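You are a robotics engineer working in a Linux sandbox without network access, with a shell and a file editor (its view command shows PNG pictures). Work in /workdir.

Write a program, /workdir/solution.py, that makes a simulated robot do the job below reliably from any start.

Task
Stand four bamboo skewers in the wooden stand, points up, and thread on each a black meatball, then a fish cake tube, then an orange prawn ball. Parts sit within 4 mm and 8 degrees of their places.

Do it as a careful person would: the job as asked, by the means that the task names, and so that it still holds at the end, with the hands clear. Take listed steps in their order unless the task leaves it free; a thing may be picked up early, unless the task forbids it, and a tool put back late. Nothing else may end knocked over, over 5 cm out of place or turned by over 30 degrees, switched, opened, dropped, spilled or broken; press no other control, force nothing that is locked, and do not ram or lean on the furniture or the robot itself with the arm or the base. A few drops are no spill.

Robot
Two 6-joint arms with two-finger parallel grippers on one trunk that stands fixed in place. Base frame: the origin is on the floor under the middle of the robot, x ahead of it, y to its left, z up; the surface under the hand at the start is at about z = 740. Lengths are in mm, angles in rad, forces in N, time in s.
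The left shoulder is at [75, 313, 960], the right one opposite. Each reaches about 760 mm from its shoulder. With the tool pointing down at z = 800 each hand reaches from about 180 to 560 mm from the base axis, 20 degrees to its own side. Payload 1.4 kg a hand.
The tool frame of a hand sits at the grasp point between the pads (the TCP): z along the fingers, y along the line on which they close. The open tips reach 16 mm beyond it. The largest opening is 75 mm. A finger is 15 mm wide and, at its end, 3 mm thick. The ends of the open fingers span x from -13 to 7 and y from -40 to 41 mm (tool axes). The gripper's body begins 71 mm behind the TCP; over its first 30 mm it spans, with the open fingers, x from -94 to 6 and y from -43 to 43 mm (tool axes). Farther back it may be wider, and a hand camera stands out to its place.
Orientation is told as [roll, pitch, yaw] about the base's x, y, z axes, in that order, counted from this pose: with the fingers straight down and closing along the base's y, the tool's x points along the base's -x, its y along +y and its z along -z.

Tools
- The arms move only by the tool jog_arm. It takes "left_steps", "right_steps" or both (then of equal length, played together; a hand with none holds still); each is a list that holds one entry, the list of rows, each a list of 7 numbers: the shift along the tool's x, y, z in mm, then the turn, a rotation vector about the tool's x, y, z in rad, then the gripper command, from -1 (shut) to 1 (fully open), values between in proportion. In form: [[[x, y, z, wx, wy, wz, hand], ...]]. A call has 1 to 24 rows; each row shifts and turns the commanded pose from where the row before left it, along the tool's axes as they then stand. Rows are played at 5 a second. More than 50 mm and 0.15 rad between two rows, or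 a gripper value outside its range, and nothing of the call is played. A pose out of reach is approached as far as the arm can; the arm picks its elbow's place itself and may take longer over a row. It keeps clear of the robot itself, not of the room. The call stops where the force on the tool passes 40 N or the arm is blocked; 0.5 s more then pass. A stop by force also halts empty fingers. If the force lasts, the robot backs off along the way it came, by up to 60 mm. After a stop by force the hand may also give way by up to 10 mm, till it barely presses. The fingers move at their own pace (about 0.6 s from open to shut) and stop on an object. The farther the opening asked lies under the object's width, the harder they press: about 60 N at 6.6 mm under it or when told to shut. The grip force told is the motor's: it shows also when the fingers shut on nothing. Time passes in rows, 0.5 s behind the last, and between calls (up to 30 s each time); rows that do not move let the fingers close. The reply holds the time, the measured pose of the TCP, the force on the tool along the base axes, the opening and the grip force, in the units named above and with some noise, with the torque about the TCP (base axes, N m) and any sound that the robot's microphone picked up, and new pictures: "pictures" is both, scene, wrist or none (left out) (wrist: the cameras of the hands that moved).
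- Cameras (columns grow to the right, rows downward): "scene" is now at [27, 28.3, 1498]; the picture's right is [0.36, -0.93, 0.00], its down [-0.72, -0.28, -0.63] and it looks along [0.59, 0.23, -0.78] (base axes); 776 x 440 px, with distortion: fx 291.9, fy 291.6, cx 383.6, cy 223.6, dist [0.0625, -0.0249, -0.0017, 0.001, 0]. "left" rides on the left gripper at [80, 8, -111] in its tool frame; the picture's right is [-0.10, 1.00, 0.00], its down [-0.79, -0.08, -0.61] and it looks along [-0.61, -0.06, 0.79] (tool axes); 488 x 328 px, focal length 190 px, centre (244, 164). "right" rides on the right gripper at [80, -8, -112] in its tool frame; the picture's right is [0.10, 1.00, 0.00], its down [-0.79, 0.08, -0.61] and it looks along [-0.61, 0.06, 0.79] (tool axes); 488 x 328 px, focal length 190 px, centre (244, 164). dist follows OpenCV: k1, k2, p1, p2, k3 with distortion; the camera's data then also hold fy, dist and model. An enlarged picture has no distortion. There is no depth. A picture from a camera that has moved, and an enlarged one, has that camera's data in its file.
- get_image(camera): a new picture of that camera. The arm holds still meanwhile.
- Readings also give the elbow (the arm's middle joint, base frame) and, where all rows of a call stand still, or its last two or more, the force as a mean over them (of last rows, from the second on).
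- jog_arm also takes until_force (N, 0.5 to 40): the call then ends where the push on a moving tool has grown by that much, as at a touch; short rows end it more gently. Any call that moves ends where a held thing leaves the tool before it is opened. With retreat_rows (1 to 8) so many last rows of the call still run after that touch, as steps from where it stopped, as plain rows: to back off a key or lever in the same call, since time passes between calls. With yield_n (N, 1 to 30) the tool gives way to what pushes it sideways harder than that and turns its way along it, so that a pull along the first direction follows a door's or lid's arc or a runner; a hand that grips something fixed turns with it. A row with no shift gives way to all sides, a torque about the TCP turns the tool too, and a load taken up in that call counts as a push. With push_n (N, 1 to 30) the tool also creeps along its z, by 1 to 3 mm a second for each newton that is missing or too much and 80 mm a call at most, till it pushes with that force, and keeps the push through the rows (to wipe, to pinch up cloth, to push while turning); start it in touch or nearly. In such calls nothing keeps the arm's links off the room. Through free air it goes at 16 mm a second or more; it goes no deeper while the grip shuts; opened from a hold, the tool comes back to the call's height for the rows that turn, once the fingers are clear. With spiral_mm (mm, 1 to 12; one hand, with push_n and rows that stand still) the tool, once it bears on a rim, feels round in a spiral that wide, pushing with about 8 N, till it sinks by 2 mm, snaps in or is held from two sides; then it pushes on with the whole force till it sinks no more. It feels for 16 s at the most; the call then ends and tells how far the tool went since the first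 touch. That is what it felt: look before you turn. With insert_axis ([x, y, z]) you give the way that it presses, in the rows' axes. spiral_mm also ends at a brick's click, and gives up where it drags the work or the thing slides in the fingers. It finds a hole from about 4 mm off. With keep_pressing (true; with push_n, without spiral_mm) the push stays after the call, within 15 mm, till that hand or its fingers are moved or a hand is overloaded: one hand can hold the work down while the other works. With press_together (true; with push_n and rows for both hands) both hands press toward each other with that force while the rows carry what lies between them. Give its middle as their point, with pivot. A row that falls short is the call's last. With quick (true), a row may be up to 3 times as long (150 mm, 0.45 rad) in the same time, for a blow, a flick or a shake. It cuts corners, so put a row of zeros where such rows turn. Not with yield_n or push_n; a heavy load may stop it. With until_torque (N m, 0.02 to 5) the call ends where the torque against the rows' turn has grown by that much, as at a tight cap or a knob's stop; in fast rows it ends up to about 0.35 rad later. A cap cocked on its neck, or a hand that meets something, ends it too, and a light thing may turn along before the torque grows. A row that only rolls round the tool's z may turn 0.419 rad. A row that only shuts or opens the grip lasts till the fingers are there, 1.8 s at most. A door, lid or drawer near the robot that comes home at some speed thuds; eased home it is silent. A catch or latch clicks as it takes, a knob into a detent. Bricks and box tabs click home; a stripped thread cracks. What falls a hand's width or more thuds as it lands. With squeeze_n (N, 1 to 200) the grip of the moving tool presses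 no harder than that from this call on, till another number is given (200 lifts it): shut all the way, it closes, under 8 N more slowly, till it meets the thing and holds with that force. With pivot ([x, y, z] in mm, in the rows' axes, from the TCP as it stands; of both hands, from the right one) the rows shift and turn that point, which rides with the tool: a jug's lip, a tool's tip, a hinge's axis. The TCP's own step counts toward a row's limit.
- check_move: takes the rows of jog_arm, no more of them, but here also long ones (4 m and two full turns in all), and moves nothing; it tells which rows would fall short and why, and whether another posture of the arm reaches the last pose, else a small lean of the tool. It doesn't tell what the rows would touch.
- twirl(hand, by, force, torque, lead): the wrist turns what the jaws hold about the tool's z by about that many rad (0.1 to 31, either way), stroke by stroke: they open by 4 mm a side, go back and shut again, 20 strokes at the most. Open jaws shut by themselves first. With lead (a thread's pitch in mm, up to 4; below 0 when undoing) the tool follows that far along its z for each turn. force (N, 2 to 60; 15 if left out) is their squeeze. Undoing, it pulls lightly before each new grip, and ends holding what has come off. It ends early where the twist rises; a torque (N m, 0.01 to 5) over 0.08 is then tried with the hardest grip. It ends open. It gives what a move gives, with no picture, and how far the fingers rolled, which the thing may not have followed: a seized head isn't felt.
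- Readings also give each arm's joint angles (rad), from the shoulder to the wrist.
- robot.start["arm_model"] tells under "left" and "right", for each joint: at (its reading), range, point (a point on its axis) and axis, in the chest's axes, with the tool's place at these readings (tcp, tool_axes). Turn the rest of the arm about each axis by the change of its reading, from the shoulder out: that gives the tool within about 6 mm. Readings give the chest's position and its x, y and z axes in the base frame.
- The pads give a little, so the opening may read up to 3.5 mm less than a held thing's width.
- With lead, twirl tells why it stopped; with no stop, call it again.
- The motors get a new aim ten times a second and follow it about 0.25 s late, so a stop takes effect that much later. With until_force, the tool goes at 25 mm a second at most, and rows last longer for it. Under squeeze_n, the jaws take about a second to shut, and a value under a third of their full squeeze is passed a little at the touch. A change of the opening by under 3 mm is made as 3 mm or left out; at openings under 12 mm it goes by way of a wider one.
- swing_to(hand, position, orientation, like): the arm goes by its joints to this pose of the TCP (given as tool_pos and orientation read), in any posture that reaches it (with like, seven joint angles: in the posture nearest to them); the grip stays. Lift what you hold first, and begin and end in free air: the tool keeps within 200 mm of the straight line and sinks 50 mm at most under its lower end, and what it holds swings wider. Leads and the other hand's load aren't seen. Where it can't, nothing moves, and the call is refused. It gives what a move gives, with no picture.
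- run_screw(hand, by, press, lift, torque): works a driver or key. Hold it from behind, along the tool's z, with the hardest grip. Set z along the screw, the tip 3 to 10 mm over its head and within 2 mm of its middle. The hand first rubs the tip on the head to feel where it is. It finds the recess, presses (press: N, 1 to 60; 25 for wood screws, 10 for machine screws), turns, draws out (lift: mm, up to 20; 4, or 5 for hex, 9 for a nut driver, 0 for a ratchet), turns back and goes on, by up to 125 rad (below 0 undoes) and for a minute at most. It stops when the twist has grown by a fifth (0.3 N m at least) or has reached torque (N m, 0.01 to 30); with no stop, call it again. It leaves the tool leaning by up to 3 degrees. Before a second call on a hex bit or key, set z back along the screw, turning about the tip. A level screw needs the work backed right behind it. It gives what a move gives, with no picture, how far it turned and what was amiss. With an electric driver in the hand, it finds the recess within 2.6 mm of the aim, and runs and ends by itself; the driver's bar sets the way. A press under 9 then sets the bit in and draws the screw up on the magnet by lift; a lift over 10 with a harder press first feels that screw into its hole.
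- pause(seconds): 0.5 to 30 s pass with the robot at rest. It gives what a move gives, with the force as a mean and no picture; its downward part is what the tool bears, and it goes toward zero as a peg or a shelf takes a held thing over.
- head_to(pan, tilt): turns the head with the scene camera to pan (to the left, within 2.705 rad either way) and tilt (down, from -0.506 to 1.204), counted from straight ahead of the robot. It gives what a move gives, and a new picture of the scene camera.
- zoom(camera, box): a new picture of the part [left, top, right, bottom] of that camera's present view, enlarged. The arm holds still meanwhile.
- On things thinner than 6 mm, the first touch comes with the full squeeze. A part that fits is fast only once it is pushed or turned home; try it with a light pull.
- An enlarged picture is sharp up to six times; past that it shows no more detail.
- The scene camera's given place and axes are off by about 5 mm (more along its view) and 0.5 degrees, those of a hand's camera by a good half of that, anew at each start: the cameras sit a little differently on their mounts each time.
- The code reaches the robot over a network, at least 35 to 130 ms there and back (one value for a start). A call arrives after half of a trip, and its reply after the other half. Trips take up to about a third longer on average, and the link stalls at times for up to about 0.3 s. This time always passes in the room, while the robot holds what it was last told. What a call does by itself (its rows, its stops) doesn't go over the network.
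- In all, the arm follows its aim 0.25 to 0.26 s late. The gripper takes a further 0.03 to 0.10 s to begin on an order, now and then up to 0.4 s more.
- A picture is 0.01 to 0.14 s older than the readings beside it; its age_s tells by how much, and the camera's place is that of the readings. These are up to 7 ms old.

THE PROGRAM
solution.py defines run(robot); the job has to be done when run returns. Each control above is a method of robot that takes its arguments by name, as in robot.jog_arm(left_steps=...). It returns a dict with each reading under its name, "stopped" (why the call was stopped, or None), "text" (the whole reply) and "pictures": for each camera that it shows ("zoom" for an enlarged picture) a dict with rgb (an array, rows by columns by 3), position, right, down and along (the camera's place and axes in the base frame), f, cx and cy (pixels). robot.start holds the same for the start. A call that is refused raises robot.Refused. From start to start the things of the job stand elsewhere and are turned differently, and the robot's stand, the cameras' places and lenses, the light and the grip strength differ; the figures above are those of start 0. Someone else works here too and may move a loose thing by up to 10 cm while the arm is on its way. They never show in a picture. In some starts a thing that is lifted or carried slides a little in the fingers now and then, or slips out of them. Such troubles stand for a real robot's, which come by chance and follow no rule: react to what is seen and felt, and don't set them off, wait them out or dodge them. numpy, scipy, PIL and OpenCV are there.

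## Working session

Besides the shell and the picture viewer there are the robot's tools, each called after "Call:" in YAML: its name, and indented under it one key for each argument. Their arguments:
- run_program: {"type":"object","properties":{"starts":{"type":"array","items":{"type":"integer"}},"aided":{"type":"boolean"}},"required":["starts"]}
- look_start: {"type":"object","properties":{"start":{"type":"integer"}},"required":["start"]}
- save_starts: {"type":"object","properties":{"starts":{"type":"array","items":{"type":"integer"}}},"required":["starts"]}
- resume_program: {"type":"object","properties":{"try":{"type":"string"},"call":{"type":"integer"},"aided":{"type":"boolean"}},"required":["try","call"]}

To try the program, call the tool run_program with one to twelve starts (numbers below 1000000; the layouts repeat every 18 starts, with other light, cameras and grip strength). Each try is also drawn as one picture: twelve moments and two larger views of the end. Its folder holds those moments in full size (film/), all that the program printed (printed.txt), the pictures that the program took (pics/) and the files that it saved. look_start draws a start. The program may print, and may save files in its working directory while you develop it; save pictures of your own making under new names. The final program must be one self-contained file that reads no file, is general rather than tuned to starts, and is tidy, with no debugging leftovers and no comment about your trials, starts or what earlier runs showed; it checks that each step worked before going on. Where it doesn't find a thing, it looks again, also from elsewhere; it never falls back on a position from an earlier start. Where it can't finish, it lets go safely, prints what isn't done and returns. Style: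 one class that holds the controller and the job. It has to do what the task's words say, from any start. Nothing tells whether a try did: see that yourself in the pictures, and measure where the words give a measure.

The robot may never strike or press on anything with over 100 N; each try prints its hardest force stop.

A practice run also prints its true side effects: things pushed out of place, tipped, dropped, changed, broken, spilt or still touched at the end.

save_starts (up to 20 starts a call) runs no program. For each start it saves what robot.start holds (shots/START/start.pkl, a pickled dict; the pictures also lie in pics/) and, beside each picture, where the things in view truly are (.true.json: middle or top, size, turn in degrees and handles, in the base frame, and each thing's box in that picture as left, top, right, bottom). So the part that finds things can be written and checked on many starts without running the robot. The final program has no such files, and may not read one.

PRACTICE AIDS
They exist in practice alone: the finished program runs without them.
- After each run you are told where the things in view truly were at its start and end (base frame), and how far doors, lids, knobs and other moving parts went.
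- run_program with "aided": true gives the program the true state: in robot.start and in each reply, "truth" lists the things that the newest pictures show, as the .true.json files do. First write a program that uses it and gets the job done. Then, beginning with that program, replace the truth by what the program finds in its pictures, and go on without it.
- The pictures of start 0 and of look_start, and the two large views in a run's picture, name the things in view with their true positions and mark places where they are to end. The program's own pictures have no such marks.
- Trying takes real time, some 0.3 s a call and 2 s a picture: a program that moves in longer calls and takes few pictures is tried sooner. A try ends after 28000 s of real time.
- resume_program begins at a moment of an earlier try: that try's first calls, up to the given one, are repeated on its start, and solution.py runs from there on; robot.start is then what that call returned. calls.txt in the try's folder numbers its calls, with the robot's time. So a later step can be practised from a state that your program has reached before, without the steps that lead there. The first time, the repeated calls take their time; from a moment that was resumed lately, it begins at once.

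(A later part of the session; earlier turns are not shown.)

```bash
cd /workdir && cat src/60_handle.py src/70_job.py
```

```text
    # ------------------------------------------------------------------ gripping and letting go

    def approach(self, arm, thing, point, axes, way_in):
        """Travel to where the hand comes at a point of a thing from, with the other arm watching."""
        self.watch(self.other(arm))
        self.busy = arm
        target = gripping(carry(thing.pose, point) + way_in, axes)
        if abs(arm.width - thing.kind.opening) > 3:
            self.set_opening(arm, thing.kind.opening)
        self.travel(arm, target)
        arm.way_out = target

    def sight(self, arm, thing, point):
        """Find a thing anew in the hand's own picture, so that the two agree. Returns the picture."""
        self.look(arm)
        if thing.kind is SKEWER:
            view = self.look_closely(arm, carry(thing.pose, point), 80)
            place, share = self.fit_thing(thing, [view], np.diag([1.5, 1.5, 1.0, 1.5 * DEG, 1.5 * DEG, 0]), LEAN_PIVOT)
        else:
            view = self.look_closely(arm, thing.pose[:3, 3], 35)
            place, share = self.fit_thing(thing, [view], np.diag([2.0, 2.0, 1.5, 0, 0, 0]))
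        if share < 0.5:
            raise RuntimeError(f"the {thing.kind.name} is no longer where it was seen")
        thing.pose = place
        return view

    def close_on(self, arm, thing, point, axes):
        """Bring the pads about a point of a thing, and grip it gently."""
        self.glide(arm, gripping(carry(thing.pose, point) + 3 * UP, axes))
        self.sight(arm, thing, point)
        if not self.settle(arm, GRASP, carry(thing.pose, point), (2.0, 0.7, 2.0)):
            raise RuntimeError(f"the {arm.name} hand didn't come to rest at the {thing.kind.name}")
        hold = inverse(self.tool(arm)) @ thing.pose
        self.set_opening(arm, thing.kind.grip)
        axes = hold[:3, :3] if thing.kind.body is BALL else turn_onto(hold[:3, 2], unit(hold[:3, 2] * [1, 0, 1])) @ hold[:3, :3]
        arm.load, arm.hold = thing, pose(carry(hold, point) * [1, 0, 1] - axes @ point, axes)
        self.carry_load(arm)

    def let_go(self, arm):
        self.set_opening(arm, arm.load.kind.opening)
        arm.load = None

    def draw_back(self, arm):
        """Leave a tight spot by the way that the hand came in."""
        if arm.way_out is not None:
            self.glide(arm, arm.way_out, 8)
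        arm.way_out = None

    def close_views(self, arm, point, half_width):
        """A point as the arm's own camera and that of the watching arm see it."""
        self.look(arm)
        return [self.look_closely(eye, point, half_width) for eye in (arm, self.other(arm))]

    def measure_load(self, arm, views):
        """Find how the load sits between the fingers. Returns by how many mm its middle has moved in them."""
        thing, axes = arm.load, self.tool(arm)[:3, :3]
        spread = np.zeros((6, 6))
        spread[:3, :3] = axes * [2.0, 0.8, 2.0]
        if thing.kind is SKEWER:
            spread[3:, 3:] = np.transpose([axes[:, 1] * 3, np.cross(axes[:, 1], thing.pose[:3, 2]), thing.pose[:3, 2] * 3]) * DEG
        elif thing.kind is TUBE:
            spread[3:, 3] = axes[:, 1] * 5 * DEG
        pivot = carry(inverse(arm.hold), GRASP)
        place, share = self.fit_thing(thing, views, spread, pivot)
        if share < 0.7:
            place, share = max((place, share), self.fit_thing(thing, views, 3 * spread, pivot), key=lambda fit: fit[1])
        if share < 0.45:
            raise RuntimeError(f"the {thing.kind.name} doesn't show in the {arm.name} hand")
        moved = np.linalg.norm(place[:3, 3] - thing.pose[:3, 3])
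        thing.pose, arm.hold = place, inverse(self.tool(arm)) @ place
        return moved

    def check_load(self, arm):
        half_width = 110 if arm.load.kind is SKEWER else 35
        middle = carry(arm.load.pose, TIP / 2 if arm.load.kind is SKEWER else np.zeros(3))
        self.measure_load(arm, [self.look_closely(arm, middle, half_width)])

    # ------------------------------------------------------------------ skewers

    def free_slots(self):
        taken = [skewer.slot for skewer in self.standing()]
        return [(index, slot) for index, slot in enumerate(self.slots()) if index not in taken]

    @staticmethod
    def slot_visits(slot, hold):
        """Tool poses with a skewer over a slot and in it, and after letting go."""
        inside = slot @ inverse(hold)
        return [shifted(inside, 42 * UP), inside, shifted(inside, 40 * np.cross(UP, inside[..., :3, 1]))]

    def fetch_skewer(self):
        """Draw a skewer from the holder with a grip that suits a free slot."""
        grips = tool_axes(np.arange(-50, 61, 5) * DEG, np.arange(30, 56, 5) * DEG).reshape(-1, 3, 3)
        waiting = [skewer for skewer in self.skewers if skewer.slot is None]
        for (_, slot), skewer, arm in product(self.free_slots(), waiting, (self.right, self.left)):
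            holds = inverse(gripping(carry(skewer.pose, SKEWER_GRIP), grips)) @ skewer.pose
            visits = self.slot_visits(slot, holds) + self.slot_visits(skewer.pose, holds)
            scores = self.rate(arm, visits, SKEWER.opening, self.things(skewer))
            if scores.max() > 0:
                break
        else:
            raise RuntimeError("no further skewer is within reach")
        axes = grips[scores.argmax()]
        self.approach(arm, skewer, SKEWER_GRIP, axes, 40 * np.cross(UP, axes[:, 1]))
        self.sight(arm, skewer, SKEWER_GRIP)
        self.close_on(arm, skewer, SKEWER_GRIP, axes)
        arm.way_out = shifted(self.tool(arm), 42 * UP)
        self.draw_back(arm)
        self.check_load(arm)

    def insert_skewer(self, arm, slot):
        """Stand the held skewer in a slot and let go of it."""
        skewer = arm.load
        self.travel(arm, shifted(slot, 50 * UP) @ inverse(arm.hold))
        self.watch(self.other(arm))
        rim = slot[:3, 3] + (STAND[1, 2] - STAND_FLOOR) * UP
        for _ in range(6):
            arm.way_out = shifted(slot, 36 * UP) @ inverse(arm.hold)
            self.glide(arm, arm.way_out, 7)
            self.measure_load(arm, self.close_views(arm, carry(skewer.pose, TIP / 2), 115))
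            if np.linalg.norm(difference(skewer.pose, slot)[3:]) > 2.5 * DEG or not self.enter(arm, arm.hold[:3, 3], rim, 6, 0.35):
                continue
            self.measure_load(arm, self.close_views(arm, carry(skewer.pose, TIP / 2), 115))
            if skewer.pose[2, 3] < rim[2] - 2.5 and np.linalg.norm((skewer.pose[:3, 3] - rim)[:2]) < 3:
                break
        else:
            raise RuntimeError("the skewer didn't go into its slot")
        for height in (11, 2):
            self.glide(arm, shifted(slot, height * UP) @ inverse(arm.hold), 4)
        self.settle(arm, carry(arm.hold, SKEWER_GRIP), carry(slot, SKEWER_GRIP) + 1.5 * UP, (0.6, 0.6, 2.0))
        self.let_go(arm)
        skewer.pose, arm.way_out = slot, self.slot_visits(slot, arm.hold)[-1]
        self.draw_back(arm)
        if not self.measure_skewer(skewer, self.close_views(arm, carry(slot, TIP / 2), 115), slot):
            raise RuntimeError("the skewer doesn't show in its slot")

    def stand_skewer(self, arm):
        for index, slot in self.free_slots():
            either_way = slot @ pose(axes=turn([0 * UP, np.pi * UP]))
            scores = self.rate(arm, self.slot_visits(either_way, arm.hold), SKEWER.opening, self.things())
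            if scores.max() > 0:
                skewer = arm.load
                self.insert_skewer(arm, either_way[scores.argmax()])
                skewer.slot = index
                return
        raise RuntimeError("no free slot is within reach with the skewer as it is held")

    # ------------------------------------------------------------------ food

    @staticmethod
    def way_in(axes):
        return 45 * UP + 15 * np.cross(UP, axes[..., 1])

    @staticmethod
    def headings(arm, point):
        return bearing(point - arm.points[0]) + np.arange(-84, 85, 12) * DEG

    @staticmethod
    def is_upright(part):
        return abs(part.pose[2, 2]) > np.cos(10 * DEG)

    @staticmethod
    def upright_tilt(axis):
        """The tool's tilt at which a held axis, given in the tool frame, is upright."""
        return (np.arctan2(axis[..., 0], axis[..., 2]) + 75 * DEG) % np.pi - 75 * DEG

    def rate_grips(self, arm, part, tilts, things):
        """Scores and tool axes of the grips across a part's hole, by tilt and heading."""
        centre = part.pose[:3, 3] + 1.5 * UP
        headings = self.headings(arm, centre) if self.is_upright(part) else bearing(part.pose[:3, 2]) + np.array([0, np.pi])
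        grips = tool_axes(headings, tilts)
        visits = [gripping(centre, grips), gripping(centre + self.way_in(grips), grips)]
        return self.rate(arm, visits, FOOD_OPENING, things, centre[2] - 10), grips

    def rate_threading(self, arm, skewer, tilts):
        """Scores and tool axes of the ways to thread on a skewer, by tilt and heading."""
        tip = carry(skewer.pose, TIP)
        grips = tool_axes(self.headings(arm, tip)[3:-3], tilts)
        visits = [gripping(tip + height * UP, grips) for height in (38, -42)]
        return self.rate(arm, visits, FOOD_OPENING, self.things(skewer, *self.food_on(skewer))), grips

    def rests_flat(self, part):
        """Whether a part stands upright, and not propped against the board's edge."""
        gap = box_distance(BOARD, carry(inverse(self.board), part.pose[:3, 3]))
        return self.is_upright(part) and (part.pose[2, 3] > BOARD_Z + 8 or gap > part.kind.radius + 1.2)

    def skewers_to_be(self):
        return self.standing() + [Record(kind=SKEWER, pose=slot, slot=index) for index, slot in self.free_slots()]

    def threading_scores(self, skewers):
        """For each arm and tilt, how well it can thread on the hardest of these skewers."""
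        return [np.min([self.rate_threading(arm, skewer, THREADING_TILTS)[0].max(1) for skewer in skewers], 0) for arm in self.arms]

    def plan_threading(self, part, threading_scores):
        """The best arm and grip for threading a part, with all skewers standing. Its score is 0 if there is none."""
        best = Record(score=0.0)
        for arm, limits in zip(self.arms, threading_scores):
            tilts = THREADING_TILTS[limits > 0]
            if len(tilts) and self.rests_flat(part):
                scores, grips = self.rate_grips(arm, part, tilts, self.things(part) + self.skewers_to_be())
                scores = np.minimum(scores, limits[limits > 0, None]) + 0.05 * scores
                scores *= 1 - 0.2 * np.abs(tilts[:, None] - 35 * DEG) + 0.02 * (arm is self.busy)
                if scores.max() > best.score:
                    best = Record(score=scores.max(), arm=arm, part=part, axes=grips.reshape(-1, 3, 3)[scores.argmax()])
        return best

    def plan_moving(self, part):
        """The best arm and grip for setting a part down upright elsewhere. Its score is 0 if there is none."""
        best = Record(score=0.0)
        for arm in self.arms:
            scores, grips = self.rate_grips(arm, part, ALL_TILTS, self.things(part))
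            needed = self.upright_tilt(part.pose[:3, 2] @ grips)
            scores *= np.exp(-np.maximum(np.abs(needed - 15 * DEG) - 30 * DEG, 0) / (15 * DEG))
            if scores.max() > best.score:
                best = Record(score=scores.max(), arm=arm, part=part, axes=grips.reshape(-1, 3, 3)[scores.argmax()])
        return best

    def fetch_food(self, plan, skewer):
        """Pick a part up for a skewer, or for setting it down again if that is None.

        If a closer look shows its hole to lie otherwise than thought, it is left for a new plan.
        """
        arm, part, axes = plan.arm, plan.part, plan.axes
        point = 1.5 * part.pose[2, :3]
        self.approach(arm, part, point, axes, self.way_in(axes))
        axis = part.pose[:3, 2]
        self.orient(part, self.sight(arm, part, point))
        if abs(axis @ part.pose[:3, 2]) > np.cos(15 * DEG) or len(part.views) > 4:
            self.close_on(arm, part, 1.5 * part.pose[2, :3], axes)
            arm.bound_for = None if skewer is None else skewer.slot
            self.draw_back(arm)
            self.check_load(arm)
        arm.way_out = None

    def free_spots(self, arm):
        """Level places, the handiest first, with nothing near them."""
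        spots = carry(self.board, np.mgrid[-260:100:20, -400:401:20, 0:1].reshape(3, -1).T)
        spots[:, 2] = self.floor_under(spots)
        rings = spots[:, None] + 32 * np.array([turn(UP * angle)[:, 0] for angle in np.arange(8) * np.pi / 4])
        free = np.all(self.floor_under(rings) == spots[:, 2:], 1) & (spots[:, 2] <= BOARD_Z)
        balls = np.vstack([self.clutter, *map(self.placed_spheres, self.things())])
        free &= np.all(cdist(spots, balls[:, :3]) - balls[:, 3] > 45, 1)
        free &= ~self.behind_fixtures(self.scene, spots, 25)
        spots = spots[free]
        cost = np.abs(np.linalg.norm((spots - arm.points[0])[:, :2], axis=1) - 430)
        return spots[np.argsort(cost + 0.3 * np.linalg.norm(spots - self.stand[:3, 3], axis=1))]

    def plan_setting_down(self, arm):
        """Where the held part can be set down, upright if it can, and the tool's pose for it."""
        part, needed = arm.load, self.upright_tilt(arm.hold[:3, 2])
        tilts = sorted([needed, *ALL_TILTS], key=lambda tilt: abs(tilt - needed) + 9 * (abs(tilt - 12 * DEG) > 45 * DEG))
        threading_scores = self.threading_scores(self.skewers_to_be())
        for tilt, spot in product(tilts[:8], self.free_spots(arm)[:120:4]):
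            placed = Record(kind=part.kind, pose=pose(spot + part.kind.half * UP))
            scores, grips = self.rate_grips(arm, placed, tilt, self.things())
            if scores.max() > 0.8 and self.plan_threading(placed, threading_scores).score > 0.8:
                axes = grips[scores.argmax()]
                return pose(placed.pose[:3, 3] + UP - axes @ arm.hold[:3, 3], axes)
        raise RuntimeError(f"there is no place to set the {part.kind.name} down")

    def set_down(self, arm):
        """Set the held part down where it can be picked up for threading."""
        target = self.plan_setting_down(arm)
        self.travel(arm, shifted(target, self.way_in(target[:3, :3])))
        arm.way_out = self.tool(arm)
        self.look(arm)
        self.check_load(arm)
        self.glide(arm, shifted(target, 5 * UP), 8)
        centre = arm.load.pose[:3, 3]
        rest = np.r_[centre[:2], self.floor_under(centre) + arm.load.kind.half + 0.5]
        self.settle(arm, arm.hold[:3, 3], rest, (4, 4, 1.0), tries=3)
        self.let_go(arm)
        self.draw_back(arm)

    def carrying(self, arm, centre, axis, axes):
        """The tool's pose, with axes near these, at which the held part has this centre and axis."""
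        held = axes @ arm.hold[:3, 2]
        axes = turn_onto(held * np.sign(held @ axis), axis) @ axes
        return pose(centre - axes @ arm.hold[:3, 3], axes)

    def sight_threading(self, arm, skewer):
        """Find the held part and the skewer in the same pictures. Returns the part's centre in the skewer's frame."""
        views = self.close_views(arm, carry(skewer.pose, TIP) - 5 * UP, 70)
        self.measure_load(arm, views)
        if not self.measure_skewer(skewer, views, self.slots()[skewer.slot]):
            raise RuntimeError("the skewer is no longer where it was seen")
        return carry(inverse(skewer.pose), arm.load.pose[:3, 3]) - TIP

    def thread(self, arm, skewer):
        """Slip the held part over a skewer's point and let it slide to its seat. Returns whether it went on."""
        part, slot = arm.load, self.slots()[skewer.slot]
        kind = part.kind
        scores, grips = self.rate_threading(arm, skewer, self.upright_tilt(arm.hold[:3, 2]))
        if scores.max() == 0:
            return False
        axes = grips[scores.argmax()]
        self.travel(arm, self.carrying(arm, carry(skewer.pose, TIP) + 38 * UP, UP, axes))
        self.watch(self.other(arm))
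        for _ in range(3):
            arm.way_out = self.carrying(arm, carry(skewer.pose, TIP) + 23 * UP, UP, axes)
            self.glide(arm, arm.way_out, 7)
            self.sight_threading(arm, skewer)
            if abs(part.pose[2, 2]) < np.cos(6 * DEG):
                continue
            mouth = carry(arm.hold, -kind.half * np.sign(part.pose[2, 2]) * UP)
            if not self.enter(arm, mouth, carry(skewer.pose, TIP), 11, 0.6):
                continue
            centre = self.sight_threading(arm, skewer)
            if np.linalg.norm(centre[:2]) < 4 and centre[2] < kind.half - 6:
                break
        else:
            self.draw_back(arm)
            return False
        lowest = max(kind.seat + 1.5, TIP[2] - 42)
        for share in (0.4, 0.7, 1.0):
            height = TIP[2] + (lowest - TIP[2]) * share
            centre = carry(skewer.pose, height * UP) * (1 - share) + carry(slot, height * UP) * share
            self.glide(arm, self.carrying(arm, centre, UP, axes), 4)
        self.settle(arm, arm.hold[:3, 3], carry(slot, lowest * UP), (0.6, 0.6, 2.0))
        self.let_go(arm)
        self.parts = [other for other in self.parts if other is not part]
        arm.way_out = shifted(self.tool(arm), 65 * UP)
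        self.draw_back(arm)
        views = self.close_views(arm, carry(slot, 95 * UP), 90)
        self.measure_skewer(skewer, views, slot)
        threaded = self.find_threaded(skewer, kind, views)
        if threaded is None:
            raise RuntimeError(f"the {kind.name} doesn't show in its seat")
        self.parts.append(threaded)
        return True

    # ------------------------------------------------------------------ the job

    def deliver(self, arm):
        """Bring what an arm holds to its place."""
        if arm.load.kind is SKEWER:
            self.stand_skewer(arm)
            return
        skewers = [skewer for skewer in self.standing()
                   if skewer.slot == arm.bound_for and len(self.food_on(skewer)) == FOOD.index(arm.load.kind)]
        if not skewers or not self.thread(arm, skewers[0]):
            self.set_down(arm)
            self.survey()

    def move_aside(self, parts):
        """Pick up the first of these parts that can be gripped, to set it down elsewhere. Returns whether one could."""
        for part in parts:
            plan = self.plan_moving(part)
            if plan.score > 0:
                self.fetch_food(plan, None)
                return True
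        return False

    def awkward_food(self):
        """The parts that couldn't be threaded from where they lie once the skewers stand."""
        threading_scores = self.threading_scores(self.skewers_to_be())
        return (part for part in self.loose_food() if self.plan_threading(part, threading_scores).score < 0.8)

    def fetch_next_food(self, skewer):
        kind = FOOD[len(self.food_on(skewer))]
        parts = [part for part in self.loose_food() if part.kind is kind]
        if not parts:
            raise RuntimeError(f"no further {kind.name} was found")
        threading_scores = self.threading_scores([skewer])
        plan = max((self.plan_threading(part, threading_scores) for part in parts), key=lambda plan: plan.score)
        if plan.score > 0:
            self.fetch_food(plan, skewer)
            return
        gaps = cdist([other.pose[:3, 3] for other in self.loose_food()], [part.pose[:3, 3] for part in parts]).min(1)
        if not self.move_aside([self.loose_food()[k] for k in np.argsort(gaps) if gaps[k] < 120]):
            raise RuntimeError(f"no further {kind.name} is within reach")

    def do_next_step(self):
        """Do the next step of the job. Returns whether there was one."""
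        holding = [arm for arm in self.arms if arm.load is not None]
        waiting = sorted(self.standing(), key=lambda skewer: (len(self.food_on(skewer)), skewer.slot))
        if not (self.left.calibrated and self.right.calibrated):
            self.calibrate(self.right if self.left.calibrated else self.left)
        elif holding:
            self.deliver(holding[0])
        elif self.free_slots():
            if waiting or not self.move_aside(self.awkward_food()):
                self.fetch_skewer()
        elif len(self.food_on(waiting[0])) < len(FOOD):
            self.fetch_next_food(waiting[0])
        else:
            return False
        return True

    def recover(self):
        """Back out of a step that failed, and see whether the hands still hold anything."""
        for arm in self.arms:
            self.draw_back(arm)
            if arm.load is not None:
                try:
                    self.check_load(arm)
                except RuntimeError:
                    arm.load = None

    def run(self):
        troubles = 0
        while troubles < 6:
            try:
                if not self.surveyed:
                    self.recover()
                    self.survey()
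                    self.surveyed = True
                if not self.do_next_step():
                    break
            except (RuntimeError, self.robot.Refused) as trouble:
                print(f"Looking again, as {trouble}.")
                troubles, self.surveyed = troubles + 1, False
        self.park()


def run(robot):
    SkewerJob(robot).run()
```

```bash
cd /workdir && cat dev/hooks.py dev/kp.py dev/kinsim.py dev/zz.py
```

```text
import pickle, traceback, time as _time, builtins
np.set_printoptions(precision=2, suppress=True, linewidth=220)
KEEP_VIEWS = True
RESUME = None
import io
CONSTS = dict(SKEWER=SKEWER, MEATBALL=MEATBALL, TUBE=TUBE, PRAWN=PRAWN)
class Spy:
    def __init__(s, r): s.r = r; s.start = r.start; s.truth = []; s.Refused = r.Refused; s.calls = 0; s.pics = 0
    def __getattr__(s, n):
        def f(**k):
            out = getattr(s.r, n)(**k); s.calls += 1; s.pics += len(out.get('pictures') or {})
            if out.get('truth') and out.get('pictures'): s.truth = out['truth']
            return out
        return f
def fmt(x):
    if isinstance(x, Record):
        if hasattr(x, 'side'): return x.name
        if hasattr(x, 'kind'): return '%s%s' % (x.kind.name, np.round(x.pose[:3, 3], 1))
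        if hasattr(x, 'body'): return x.name
        if hasattr(x, 'score'): return 'plan(%s %s %.2f)' % (x.arm.name, fmt(x.part), x.score)
        return 'view'
    if isinstance(x, np.ndarray):
        if x.shape == (4, 4): return 'P%s z%s' % (np.round(x[:3, 3], 1), np.round(x[:3, 2], 3))
        if x.size > 8: return 'array'
        return str(x)
    if isinstance(x, (list, tuple)): return '[' + ','.join(map(fmt, x)) + ']'
    if isinstance(x, float): return '%.2f' % x
    return str(x)[:30]
class Dev(SkewerJob):
    depth = 0
    def say(s, *a):
        s.logf.write('%6.1f c%-4d %s%s\n' % (s.reply['clock'], s.robot.calls, ' ' * s.depth, ' '.join(map(str, a)))); s.logf.flush()
    def __init__(s, robot):
        s.logf = open('log.txt', 'w'); s.kept = []; s.W = None
        s.images, s.packs, s.snaps = {}, [], {}
        if RESUME:
            s.robot, s.reply = robot, robot.start; s.restore(*RESUME)
        else: super().__init__(robot)
    def snapshot(s):
        job = s
        class P(pickle.Pickler):
            def persistent_id(self, o):
                for n, c in CONSTS.items():
                    if o is c: return n
                if isinstance(o, np.ndarray) and o.ndim == 3 and o.size > 100000:
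                    if id(o) not in job.images: job.images[id(o)] = (len(job.packs), o); job.packs.append(cv2.imencode('.png', np.clip(o, 0, 255).astype(np.uint8))[1])
                    used.add(id(o)); return job.images[id(o)][0]
        used = set(); f = io.BytesIO()
        P(f).dump({k: v for k, v in vars(s).items() if k not in ('robot', 'logf', 'kept', 'images', 'packs', 'snaps', 'reply')})
        s.images = {k: v for k, v in s.images.items() if k in used}
        s.snaps[s.robot.calls] = f.getvalue()
    def restore(s, run, call):
        snaps, packs = pickle.load(open('/workdir/runs/%s/snaps.pkl' % run, 'rb'))
        class U(pickle.Unpickler):
            def persistent_load(self, n): return CONSTS[n] if isinstance(n, str) else cv2.imdecode(packs[n], cv2.IMREAD_UNCHANGED).astype(np.float32)
        vars(s).update(U(io.BytesIO(snaps[call])).load()); s.robot.calls = call
    def do_next_step(s):
        s.snapshot(); s.say('STEP'); return super().do_next_step()
    def keep(s, tag, **extra):
        st = {a.name: dict(q=a.q.copy(), read=a.read.copy(), width=a.width, mount=a.mount, errors=a.errors.copy(), play=a.play.copy(), fix=a.tool_fix,
                           load=None if a.load is None else a.load.kind.name, hold=getattr(a, 'hold', None), calibrated=a.calibrated) for a in s.arms}
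        things = [(t.kind.name, t.pose.copy()) for t in s.skewers + s.parts]
        s.kept.append(dict(tag=tag, call=s.robot.calls, arms=st, stand=s.stand, holder=s.holder, board=s.board, things=things, truth=s.robot.truth, W=s.world(), **extra))
        return len(s.kept) - 1
    def pack(s, v):
        if not hasattr(v, 'packed'):
            v.packed = cv2.imencode('.png', np.clip(v.rgb, 0, 255).astype(np.uint8))[1]
        return {k: x for k, x in vars(v).items() if k != 'rgb'}
    def world(s):
        if s.stand is None: return None
        if s.W is None and s.scene_fix is not None and s.skewers:
            y0 = min((-40, 60, 110), key=lambda y: abs(y - s.stand[1, 3]))
            s.W = s.stand @ inverse(flat_pose(477, y0, 0))
        return s.W
    def vs_truth(s, kind, place):
        if s.world() is None: return ''
        name = 'bamboo' if kind is SKEWER else kind.name
        p = carry(place, TIP / 2 if kind is SKEWER else np.zeros(3))
        c = [(carry(s.W, t['centre']), t) for t in s.robot.truth if name in t['name'] and 'centre' in t]
        if not c: return ''
        q, t = min(c, key=lambda c: np.linalg.norm(c[0] - p))
        return 'est-true %s tilt %.1f/%.1f' % (np.round(p - q, 1), np.arccos(min(abs(place[2, 2]), 1)) / DEG, t.get('tilt', -1))
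    def fit_thing(s, thing, views, spread, pivot=(0, 0, 0)):
        place, share = super().fit_thing(thing, views, spread, pivot)
        if not getattr(s, 'quiet', False) and (share > 0.3 or s.depth < 1 or not getattr(s, 'surveying', False)):
            n = s.keep('fit', kind=thing.kind.name, before=thing.pose.copy(), place=place, share=share, spread=spread, pivot=np.array(pivot, float),
                       index=[t is thing for t in s.skewers + s.parts], held=[a.name for a in s.arms if a.load is thing], views=[s.pack(v) for v in views] if KEEP_VIEWS else [])
            d = difference(place, thing.pose)
            s.say('fit#%d' % n, thing.kind.name, 'share %.2f' % share, 'moved', d[:3], d[3:] / DEG, s.vs_truth(thing.kind, place))
        return place, share
    def find_skewers(s):
        s.surveying = True; super().find_skewers(); s.surveying = False
    def examine(s, *a):
        s.quiet = True
        part = super().examine(*a)
        s.quiet = False
        if part is not None: s.say('found', fmt(part), part.pose[:3, 2], s.vs_truth(part.kind, part.pose))
        return part
    def look(s, arm):
        a = s.tool(arm); ok = super().look(arm); e = difference(s.tool(arm), a)
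        n = s.keep('look', hand=arm.name, ok=ok, views=[s.pack(arm.whole)] if KEEP_VIEWS and not ok else [])
        s.say('look#%d' % n, arm.name, ok, e[:3], e[3:] / DEG)
        return ok
    def drive(s, arm, path, rest=1, **o):
        q0 = arm.q.copy(); ok = super().drive(arm, path, rest, **o)
        want = s.chain(arm, np.array(path[-1]))[0]; e = difference(s.chain(arm, arm.q)[0], want)
        s.say('drive', arm.name, len(path), 'dq', np.round((path[-1] - q0) * 1000).astype(int), 'err', np.round((arm.q - path[-1]) * 1000, 1), e[:3], 'F', s.reply[arm.name + '_wrist_force'], 'w', arm.width, s.reply[arm.name + '_finger_force'], s.reply['stopped'] or '')
        return ok
    def set_opening(s, arm, opening, **o):
        super().set_opening(arm, opening)
        s.say('opening', arm.name, '%.1f' % opening, o, '->', arm.width, s.reply[arm.name + '_finger_force'], s.reply['stopped'] or '')
    def take_readings(s, reply):
        super().take_readings(reply)
        t = reply.get('text', '')
        for key in ('sound', 'heard', 'thud', 'slid', 'left the'):
            if key in t: s.say('TEXT', ' | '.join(l for l in t.splitlines() if key in l)[:200]); break
def traced(name):
    inner = getattr(SkewerJob, name)
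    def f(s, *a, **k):
        s.say(name, *map(fmt, a)); s.depth += 1
        try:
            r = inner(s, *a, **k)
            if r is not None: s.say('=', fmt(r))
            return r
        except RuntimeError as e:
            if not hasattr(e, 'seen'): e.seen = True; s.say('RAISE', e)
            raise
        finally: s.depth -= 1
    setattr(Dev, name, f)
for _n in ('survey calibrate travel glide settle enter watch fetch_skewer insert_skewer fetch_food thread set_down close_on let_go sight_threading '
           'recover find_fixtures straighten give_up inspect').split():
    if hasattr(SkewerJob, _n): traced(_n)
def run(robot):
    j = Dev(Spy(robot)); t0 = _time.process_time()
    try: j.run()
    except Exception: traceback.print_exc(); j.say(traceback.format_exc())
    finally:
        print('clock %.0f calls %d pics %d cpu %.0f' % (j.reply['clock'], j.robot.calls, j.robot.pics, _time.process_time() - t0))
        pickle.dump(j.kept, open('keep.pkl', 'wb')); pickle.dump((j.snaps, j.packs), open('snaps.pkl', 'wb'))
import sys; sys.path.insert(0,'/workdir'); sys.path.insert(0,'/workdir/dev')
from main import *
import pickle,time,glob
from vis import tile
np.set_printoptions(precision=2,suppress=True,linewidth=220)
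KIND={k.name:k for k in FOOD+(SKEWER,)}
def load(run):
    d=glob.glob(f'/workdir/runs/{run}*')[0]
    return pickle.load(open(d+'/keep.pkl','rb'))
def V(v):
    v=Record(**v);v.rgb=cv2.imdecode(v.packed,cv2.IMREAD_UNCHANGED).astype(np.float32);return v
def job_at(k,start=16):
    class R: pass
    R.start=pickle.load(open(f'/workdir/shots/{start%18}/start.pkl','rb'))
    j=SkewerJob(R())
    things=[Record(kind=KIND[n],pose=p,skewer=None,slot=None,views=[]) for n,p in k['things']]
    j.skewers=[t for t in things if t.kind is SKEWER];j.parts=[t for t in things if t.kind is not SKEWER]
    thing=None
    if 'index' in k:
        thing=next((t for t,i in zip(things,k['index']) if i),None) or Record(kind=KIND[k['kind']],pose=k['before'],skewer=None,views=[])
    for a in j.arms:
        s=k['arms'][a.name];a.q=s['q'];a.read=s['read'];a.errors=s['errors'];a.play=s['play'];a.mount=s['mount'];a.tool_fix=s['fix'];a.width=s['width'];a.calibrated=s['calibrated'];a.hold=s['hold']
        if a.name in k.get('held',[]): a.load=thing
    j.stand,j.holder,j.board=k['stand'],k['holder'],k['board']
    return j,thing,[V(v) for v in k.get('views',[])]
def overlay(j,v,thing,place,im=None,col=(255,0,255)):
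    im=np.ascontiguousarray(np.clip((v.rgb/255.)**0.7*255,0,255).astype(np.uint8)) if im is None else im
    for p in project(v,j.outline(v,thing,place)[0]): cv2.circle(im,tuple(np.int32((p-.5)*16)),14,col,-1,cv2.LINE_AA,4)
    return im
def show(K,ns,cols=3,marks=True):
    ims=[]
    for n in ns:
        k=K[n];j,thing,views=job_at(k)
        for v in views:
            im=np.ascontiguousarray(np.clip((v.rgb/255.)**0.7*255,0,255).astype(np.uint8))
            if thing is not None and marks: im=overlay(j,v,thing,k['place'],im)
            if v.pose[2,1]>0: im=np.ascontiguousarray(im[::-1,::-1])
            im=cv2.resize(im,(488,328),interpolation=cv2.INTER_AREA)
            cv2.putText(im,'%d %.2f'%(n,k.get('share',0)),(5,18),0,0.6,(255,255,0),1)
            ims.append(im)
    ims+=[np.zeros_like(ims[0])]*(-len(ims)%cols)
    cv2.imwrite('/tmp/m.png',np.vstack([np.hstack(ims[i:i+cols]) for i in range(0,len(ims),cols)])[...,::-1])
if __name__=='__main__' and sys.argv[0].endswith('kp.py'):
    show(load(sys.argv[1]),[int(a) for a in sys.argv[2:] if a.isdigit()],marks='raw' not in sys.argv)
"""planning-only simulation on the true layouts"""
exec(open('/workdir/dev/kp.py').read())
import json,glob,traceback
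def truth_of(s):
    T={}
    for f in glob.glob(f'/workdir/shots/{s}/pics/*.true.json'):
        d=json.load(open(f)); d=d if isinstance(d,list) else d.get('things',d)
        for t in d: T[(t['name'],tuple(t.get('centre',t.get('middle'))))]=t
    return list(T.values())
class Sim(SkewerJob):
    def __init__(s,start):
        class R: Refused=KeyError
        R.start=pickle.load(open(f'/workdir/shots/{start}/start.pkl','rb'));super().__init__(R());s.T=truth_of(start);s.log=[];s.first=True
        s.scene=s.view_of(R.start['pictures']['scene'])
    def move(s,arm,q,**k):
        arm.q=np.array(q[-1]);arm.read=arm.command=s.chain(arm,arm.q)[0];s.carry_load(arm)
    def set_opening(s,arm,o,**k): arm.width=o
    def look(s,arm): return True
    def look_closely(s,*a): return None
    def sight(s,*a): return None
    def orient(s,*a): pass
    def measure_load(s,*a): return 0
    def measure_skewer(s,*a): return True
    def find_threaded(s,sk,kind,v): return Record(kind=kind,skewer=sk,views=[],pose=sk.pose@pose(kind.seat*UP))
    def calibrate(s,arm): arm.calibrated=True
    def fetch_food(s,plan,sk):
        arm,part,axes=plan.arm,plan.part,plan.axes
        s.log.append('%s%s%s[%d,%d](%d,%d)'%('' if sk else 'MOVE ',arm.name[0].upper(),part.kind.name[0],*(part.pose[:2,3]-s.stand[:2,3]),bearing(-np.cross(UP,axes[:,1]))/DEG,s.upright_tilt(UP@axes)/DEG+.5));super().fetch_food(plan,sk)
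    def set_down(s,arm):
        p=arm.load;super().set_down(arm);l=np.arccos(abs(p.pose[2,2]))/DEG;s.log.append('down(%d,%d,lean %d)'%(*p.pose[:2,3],l))
        if l<18: p.pose[:3,:3]=np.eye(3)
    def survey(s):
        s.park()
        if not s.first: return
        s.first=False
        ys=[t['centre'][1] for t in s.T if 'bamboo' in t['name']]
        y0=min((-40,60,110),key=lambda y:sum(min(abs(v-y+d) for d in (180,220,260,300)) for v in ys)) if ys else s.y0
        s.stand=flat_pose(477,y0,0);s.board=flat_pose(552,y0,0);s.holder=s.board@pose(-BOARD_FROM_HOLDER)
        for a in s.arms: a.watch=s.facing_stand(-55*DEG*a.side,45*DEG,265,985)
        s.skewers=[Record(kind=SKEWER,pose=p,slot=None) for p in s.holder_slots()]
        s.clutter=spheres([[x,y0+y,780] for x in (330,380,430) for y in (490,560)],85)
        for t in s.T:
            for k in FOOD:
                if k.name in t['name']:
                    ax=turn(UP*s.random.uniform(0,6.3))@turn([0,t['tilt']*DEG*(18<t['tilt']<170),0])
                    s.parts.append(Record(kind=k,pose=pose(t['centre'],ax),skewer=None,views=[]))
        s.log.append('y0 %d n %d'%(y0,len(s.parts)))
if __name__=='__main__':
  for st in map(int,sys.argv[1:]):
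    j=Sim(st);t0=time.time();j.survey()
    try:
        n=0
        while j.do_next_step() and n<60: n+=1
    except RuntimeError as e: j.log.append('ERR '+str(e))
    print(st,'%.0fs'%(time.time()-t0),' '.join(j.log),flush=True)
import cv2,glob,numpy as np,sys
f=sorted(glob.glob('/workdir/runs/%s*/pics/*zoom.png'%sys.argv[1]))[-12:]
ims=[cv2.resize(cv2.imread(x)[::-1,::-1],(330,222)) for x in f]
ims=[np.uint8((i/255.)**.7*255) for i in ims];ims+=[ims[0]*0]*(-len(ims)%4)
cv2.imwrite('/tmp/m.png',np.vstack([np.hstack(ims[i:i+4]) for i in range(0,len(ims),4)]))
```

```bash
cd /workdir && cat dev/p3.py; ls runs/013_start6 runs/014_start16 runs/015_start16; tail -30 runs/014_start16/printed.txt | cut -c1-200
```

```text
import pickle
def run(robot):
    j = SkewerJob(robot); j.park(); arm = j.right; D = []; rng = np.random.default_rng(1)
    j.travel(arm, pose([470, 30, 900], tool_axes(40 * DEG, 45 * DEG)))
    j.play_rows(arm, [], 3)
    c0 = j.solve(arm, arm.command, arm.q)[0]; off = arm.command @ inverse(j.chain(arm, c0)[0])
    def go(tag, cs, rest=0):
        j.play_rows(arm, list(off @ j.chain(arm, c0 + np.array(cs))[0]), rest)
        D.append((tag, np.array(cs), arm.q - c0, np.array(j.reply['right_joint angles'])[JOINTS] - c0, arm.read.copy(), j.reply['clock']))
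    def centre():
        go('centre', [s * a * JOINT_LAG for a in (2.0, 1.6, 1.3, 1.0, 0.7) for s in (1, 1, -1, -1)] + [np.zeros(6)], 1)
    for k in (3, 1, 2, 0, 4):
        centre(); e = np.eye(6)[k]; L = JOINT_LAG[k]
        for v in np.r_[np.arange(0.5 * L, 1.9 * L, 0.0015), np.arange(0.4 * L, -1.6 * L, -0.0015)]: go('ramp%d' % k, [e * v], 1)
    for n in range(3):
        centre()
        for i in range(4): go('wait', [np.zeros(6)], 5)
    for k in (3, 1, 2, 4):
        for h in (1.0, 1.2, 1.4, 1.6, 1.9):
            for s in (1, 1, -1, -1): go('pulse%d' % k, [np.eye(6)[k] * s * h * JOINT_LAG[k], np.zeros(6)], 0)
    for n in range(16):
        t = rng.normal(0, 0.004, 6)
        go('dither', [t + s * a * JOINT_LAG for a, s in zip(np.linspace(1.9, 0.6, 14), [1, -1] * 7)] + [t], 0)
    for n in range(12):
        t = rng.normal(0, 0.004, 6)
        go('dither2', [t + s * a * JOINT_LAG for a, s in zip(np.linspace(1.5, 0.6, 20), [1, 1, -1, -1] * 5)] + [t], 0)
    pickle.dump((D, c0), open('id.pkl', 'wb'))
runs/013_start6:
calls.txt
film
film.png
pics
printed.txt
solution.py

runs/014_start16:
calls.txt
film
film.png
pics
printed.txt
solution.py

runs/015_start16:
calls.txt
film
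film.png
pics
printed.txt
solution.py
every row is in reach
Traceback (most recent call last):
  File "solution.py", line 1756, in run
    if r['every row is in reach']: break
       ~^^^^^^^^^^^^^^^^^^^^^^^^^
KeyError: 'every row is in reach'
```

```bash
cd /workdir && tail -20 runs/015_start16/printed.txt | cut -c1-220; tail -12 runs/015_start16/calls.txt | cut -c1-260; grep -n "STEP" runs/011_start6/log.txt | tail -30 | tr '\n' ' '
```

```text
left hand would fall short: row 3 (row 3: the arm would meet the robot's body; short by 44.0 mm and 0.0 rad; no clear posture reaches the last pose from here)
790 50 0 y300 x340 ik j3[184 299 978] j4[266 299 960] | y200 x340 cm j3[194 225 981] j4[264 186 959] | y100 x340 cm j3[209 134 988] j4[261  77 955] | y0 x340 cm j3[220  33 993] j4[258 -28 951] | y-100 x340 cm j3[227 -70 
790 30 0 y300 x320 cm j3[ 237  299 1020] j4[309 299 975] | y200 x320 cm j3[ 243  214 1021] j4[306 185 974] | y100 x320 cm j3[ 253  119 1024] j4[301  75 971] | y0 x320 cm j3[ 261   19 1026] j4[296 -30 968] | y-100 x320 cm
790 50 -45 y300 x280 cm j3[184 358 999] j4[243 385 945] | y200 x300 ik j3[178 279 983] j4[257 265 958] | y100 x280 cm j3[167 207 978] j4[229 153 960] | y0 x280 cm j3[179 117 978] j4[223  48 960] | y-100 x280 cm j3[187  2
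left hand would fall short: row 1, 3 (row 1: joint 4 at its end (1 is at the shoulder); short by 30.0 mm and 0.14 rad; no clear posture reaches the last pose from here; it does with the tool turned by [0.0, 0.262, 0.0] r
left hand would fall short: row 1 (row 1: joint 4 at its end (1 is at the shoulder); short by 30.0 mm and 0.14 rad; another posture of the arm reaches the last pose)
790 0 -45 y300 x440 cm j3[ 471  268 1030] j4[510 265 956] | y200 x440 cm j3[ 471  168 1030] j4[508 156 956] | y100 x440 cm j3[ 471   68 1030] j4[505  49 956] | y0 x440 cm j3[ 471  -31 1030] j4[501 -55 956] | y-100 x440 i
900 50 0 y300 x280 cm j3[ 124  299 1088] j4[ 206  299 1070] | y200 x200  j3[  89  228 1108] j4[ 114  166 1056] | y100 x200  j3[  97  116 1112] j4[ 108   62 1049] | y0 x200  j3[  99   11 1113] j4[ 106  -38 1046] | y-100 x
900 30 0 y300 x280 cm j3[ 197  299 1130] j4[ 269  299 1085] | y200 x200  j3[ 136  219 1134] j4[ 180  173 1080] | y100 x200  j3[ 147  116 1137] j4[ 171   65 1075] | y0 x200  j3[ 151   12 1138] j4[ 166  -37 1072] | y-100 x
900 50 -45 y300 x200  j3[ 129  370 1114] j4[ 157  398 1040] | y200 x240 cm j3[ 118  284 1092] j4[ 196  262 1068] | y100 x200  j3[ 103  219 1089] j4[ 142  147 1070] | y0 x200  j3[ 114  121 1091] j4[ 137   44 1069] | y-100
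900 0 -45 y300 x440 cm j3[ 471  268 1140] j4[ 510  265 1066] | y200 x440 cm j3[ 471  168 1140] j4[ 508  156 1066] | y100 x440 cm j3[ 471   68 1140] j4[ 505   49 1066] | y0 x440 ik j3[178 204 996] j4[243 152 999] | y-100 
209 20.0 s check_move
210 20.2 s check_move
211 20.2 s check_move
212 20.3 s check_move
213 20.4 s check_move
214 20.4 s check_move
215 20.5 s check_move
216 20.5 s check_move
217 20.6 s check_move
218 20.6 s check_move
219 20.7 s check_move
220 20.8 s check_move
24:   8.4 c16   STEP 45:  45.2 c35   STEP 68:  75.9 c55   STEP 92: 100.1 c69   STEP 180: 160.9 c129  STEP 199: 174.4 c139  STEP 233: 199.0 c161  STEP 256: 216.7 c175  STEP 292: 240.8 c199  STEP 311: 253.2 c209  STEP 349: 279.8 c235  STEP 373: 299.5 c249  STEP 416: 325.4 c271  STEP 436: 339.2 c281  STEP 478: 364.0 c302  STEP 498: 377.6 c312  STEP 539: 399.5 c331  STEP 559: 413.5 c341  STEP 601: 437.6 c361  STEP 673: 534.5 c427  STEP 695: 565.8 c439  STEP 738: 591.1 c461  STEP 757: 603.8 c471  STEP 797: 625.0 c490  STEP 819: 642.0 c502  STEP 865: 672.7 c526  STEP 898: 736.6 c566  STEP 922: 765.6 c578  STEP 973: 801.5 c605  STEP 1033: 891.2 c653  STEP 
```

```bash
cd /workdir && tail -40 runs/013_start6/solution.py | cut -c1-240; head -30 runs/013_start6/printed.txt | cut -c1-200
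```

```text
import numpy as np, cv2
def run(robot):
    def grip(w, n=1, dz=0, **k):
        return robot.jog_arm(left_steps=[[[0,0,dz,0,0,0,2*w/75-1]]*n], **k)
    def s(r): return '%.1f/%.1f%s' % (r['left_gripper_width'], r['left_finger_force'], '!' if r['stopped'] else '')
    W = 21.6
    robot.zoom(camera='left', box=[203,126,285,181])
    for sq, w0, w1, n in ((1, 30, 0, 8), (1.5, 30, W - 2.6, 8), (2, 27, W - 2.6, 10), (2, 39, W - 2.6, 10), (3, 30, W - 2.6, 8), (2, 30, 0, 5), (200, 39, W - 2.3, 8)):
        out = []
        for k in range(n):
            t0 = grip(w0)['clock']
            a = grip(w1, squeeze_n=sq); b = grip(w1, 3)
            out.append('%.1f:%s>%s' % (a['clock'] - t0, s(a), s(b)))
        grip(39); robot.zoom(camera='left', box=[203,126,285,181])
        print(sq, w0, w1, *out)
1 30 0 1.4:19.8/0.6>19.8/1.1 1.2:18.6/2.7>18.6/2.4 1.7:19.0/2.7>19.0/2.1 1.4:20.1/1.5>20.5/2.6 1.6:18.6/2.3>18.6/2.4 1.4:20.9/1.5>20.9/1.8 1.5:18.2/2.2>18.2/2.2 1.6:18.6/1.9>18.6/2.4
1.5 30 19.0 1.2:20.1/3.4>20.1/2.2 1.4:18.2/2.1>18.2/2.5 1.4:20.9/1.7>20.9/1.8 1.2:20.1/2.3>20.1/2.4 1.4:20.5/2.1>20.5/2.4 1.4:20.9/1.4>20.9/0.9 1.2:18.2/2.7>18.2/2.7 1.4:20.9/2.3>20.9/2.3
2 27 19.0 1.1:19.4/3.9>19.0/1.9! 1.2:18.6/2.5>18.6/1.9 1.0:19.8/1.7>19.8/1.9 1.1:20.5/2.1>20.5/2.3 1.2:20.9/2.1>20.9/1.7 1.0:20.1/2.0>20.1/2.7 1.0:18.6/3.0>18.6/2.6 1.0:20.1/2.7>20.1/2.2 1.2:20.5/2.4>
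2 39 19.0 2.0:18.2/2.4>18.2/2.5 2.0:20.9/2.4>20.9/2.9 1.8:20.1/3.1>20.1/3.0 2.0:20.5/2.2>20.5/2.3 1.8:20.9/1.3>20.9/2.1 1.8:20.1/2.2>20.1/1.9 2.1:20.5/2.2>20.5/2.7 2.2:18.2/2.5>18.2/2.5 2.2:18.6/3.2!>
3 30 19.0 1.2:19.8/2.9>19.4/1.3 1.2:20.1/2.2>20.1/2.0 1.4:20.5/1.9>20.5/2.8 1.2:20.1/2.9>19.4/2.8! 1.2:20.1/3.5>20.1/2.6 1.4:20.5/2.6>20.5/2.8 1.5:18.2/2.3!>18.2/2.7 1.4:20.5/2.6>20.5/2.1
2 30 0 1.5:18.2/2.4>18.2/2.3 1.4:20.5/2.3>20.5/2.4 1.6:20.1/3.0>20.1/2.5 1.5:20.5/2.1>20.5/2.9 1.4:20.9/1.3>20.9/1.5
200 39 19.3 1.0:19.4/2.9>19.4/2.5 1.0:19.8/1.8>19.8/3.4 1.2:18.2/3.2>18.2/2.5 1.1:19.8/3.3>19.4/2.3 1.2:17.9/3.9>17.9/3.0 1.0:19.4/2.9>19.4/2.2 1.2:18.2/3.1>18.2/3.4 1.1:19.4/2.6>19.4/2.1
```

```bash
cd /workdir && grep -h "left the" runs/0*/log.txt | cut -c1-260 | head; grep -h "opening" runs/011_start6/log.txt | cut -c1-120 | head -40
```

```text
 287.1 c236    TEXT stopped in row 1 (left hand): the held thing left the tool; the commanded pose is now the measured one
 287.1 c236    drive left 6 dq [   2 -155   54   82  -12   -4] err [ -2.  153.2 -52.1 -83.9  11.2   2.3] [ 11.96   5.15 -45.14] F [1.9, 0.6, -1.0] stopped in row 1 (left hand): the held thing left the tool; the commanded pose is now the measured one
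 287.1 c236    RAISE the left arm was stopped: stopped in row 1 (left hand): the held thing left the tool; the commanded pose is now the measured one
 392.6 c318    TEXT stopped in row 2 (left hand): the held thing left the tool; the commanded pose is now the measured one
 392.6 c318    drive left 6 dq [   7 -212   27  175   -8    5] err [  -2.4  196.1  -25.7 -153.4    6.9   -3.5] [ 11.91   3.11 -42.14] F [-1.3, 0.6, 1.1] stopped in row 2 (left hand): the held thing left the tool; the commanded pose is now the measured one
 392.6 c318    RAISE the left arm was stopped: stopped in row 2 (left hand): the held thing left the tool; the commanded pose is now the measured one
 487.2 c386    TEXT stopped in row 1 (left hand): the held thing left the tool; the commanded pose is now the measured one
 487.2 c386    drive left 6 dq [ -12 -304   10  293  -15   -9] err [  10.8  303.7   -9.7 -293.    11.8    8.2] [ 14.36  -4.26 -45.3 ] F [0.3, 0.6, -0.6] stopped in row 1 (left hand): the held thing left the tool; the commanded pose is now the measured one
 487.2 c386    RAISE the left arm was stopped: stopped in row 1 (left hand): the held thing left the tool; the commanded pose is now the measured one
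 336.9 c279    TEXT stopped in row 1 (left hand): the held thing left the tool; the commanded pose is now the measured one
  21.2 c17    opening left 75.0 {} -> 74.9 0.1 
  51.1 c37    opening right 75.0 {} -> 74.9 0.1 
  84.5 c57     opening left 75.0 {} -> 74.9 0.2 
  86.9 c59    opening right 16.0 {} -> 15.6 0.0 
  97.8 c67     opening right 0.6 {} -> 1.9 55.2 
 158.0 c125    opening right 16.0 {} -> 16.3 0.1 
 172.2 c137    opening right 0.6 {} -> 1.9 54.4 
 196.1 c157    opening right 16.0 {} -> 16.0 0.1 
 214.3 c173    opening right 0.6 {} -> 1.9 54.3 
 237.7 c195    opening right 16.0 {} -> 16.0 0.1 
 250.9 c207    opening right 0.6 {} -> 1.9 55.1 
 276.8 c231    opening right 16.0 {} -> 16.0 0.0 
 285.2 c237    opening right 75.0 {} -> 74.9 0.0 
 287.1 c239   opening left 39.0 {} -> 39.1 0.1 
 297.3 c247    opening left 24.0 {} -> 24.3 2.2 
 321.7 c267    opening left 39.0 {} -> 39.5 0.1 
 336.9 c279    opening left 24.0 {} -> 23.6 2.9 stopped in row 1 (left hand): the held thing left the tool; the commande
 360.3 c298    opening left 39.0 {} -> 38.8 0.0 
 375.3 c310    opening left 24.0 {} -> 23.9 2.5 stopped in row 1 (left hand): the held thing left the tool; the commande
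 395.9 c327    opening left 39.0 {} -> 39.1 0.1 
 411.1 c339    opening left 24.0 {} -> 22.4 3.2 stopped in row 1 (left hand): the held thing left the tool; the commande
 434.0 c357    opening left 39.0 {} -> 38.8 0.1 
 449.5 c369    opening left 27.6 {} -> 27.7 0.0 
 450.6 c370    opening left 22.1 {} -> 21.7 0.0 
 453.4 c372    opening left 27.6 {} -> 27.7 0.0 
 454.5 c373    opening left 21.1 {} -> 20.9 1.0 
 456.7 c375    opening left 27.6 {} -> 27.7 0.1 
 458.4 c376    opening left 20.6 {} -> 20.5 0.0 
 460.7 c378    opening left 27.6 {} -> 27.7 0.0 
 461.7 c379    opening left 20.1 {} -> 20.5 0.0 
 464.2 c381    opening left 27.6 {} -> 27.7 0.1 
 465.0 c382    opening left 19.6 {} -> 19.8 0.1 
 467.4 c384    opening left 27.6 {} -> 27.7 0.0 
 468.4 c385    opening left 19.1 {} -> 19.8 0.1 
 471.1 c387    opening left 27.6 {} -> 27.7 0.1 
 472.1 c388    opening left 18.6 {} -> 18.6 0.1 
 474.4 c390    opening left 27.6 {} -> 27.7 0.0 
 475.8 c391    opening left 19.3 {} -> 19.8 0.0 
 514.7 c410    opening left 75.0 {} -> 74.5 0.1 
 533.6 c419    opening right 75.0 {} -> 74.9 0.0 
```

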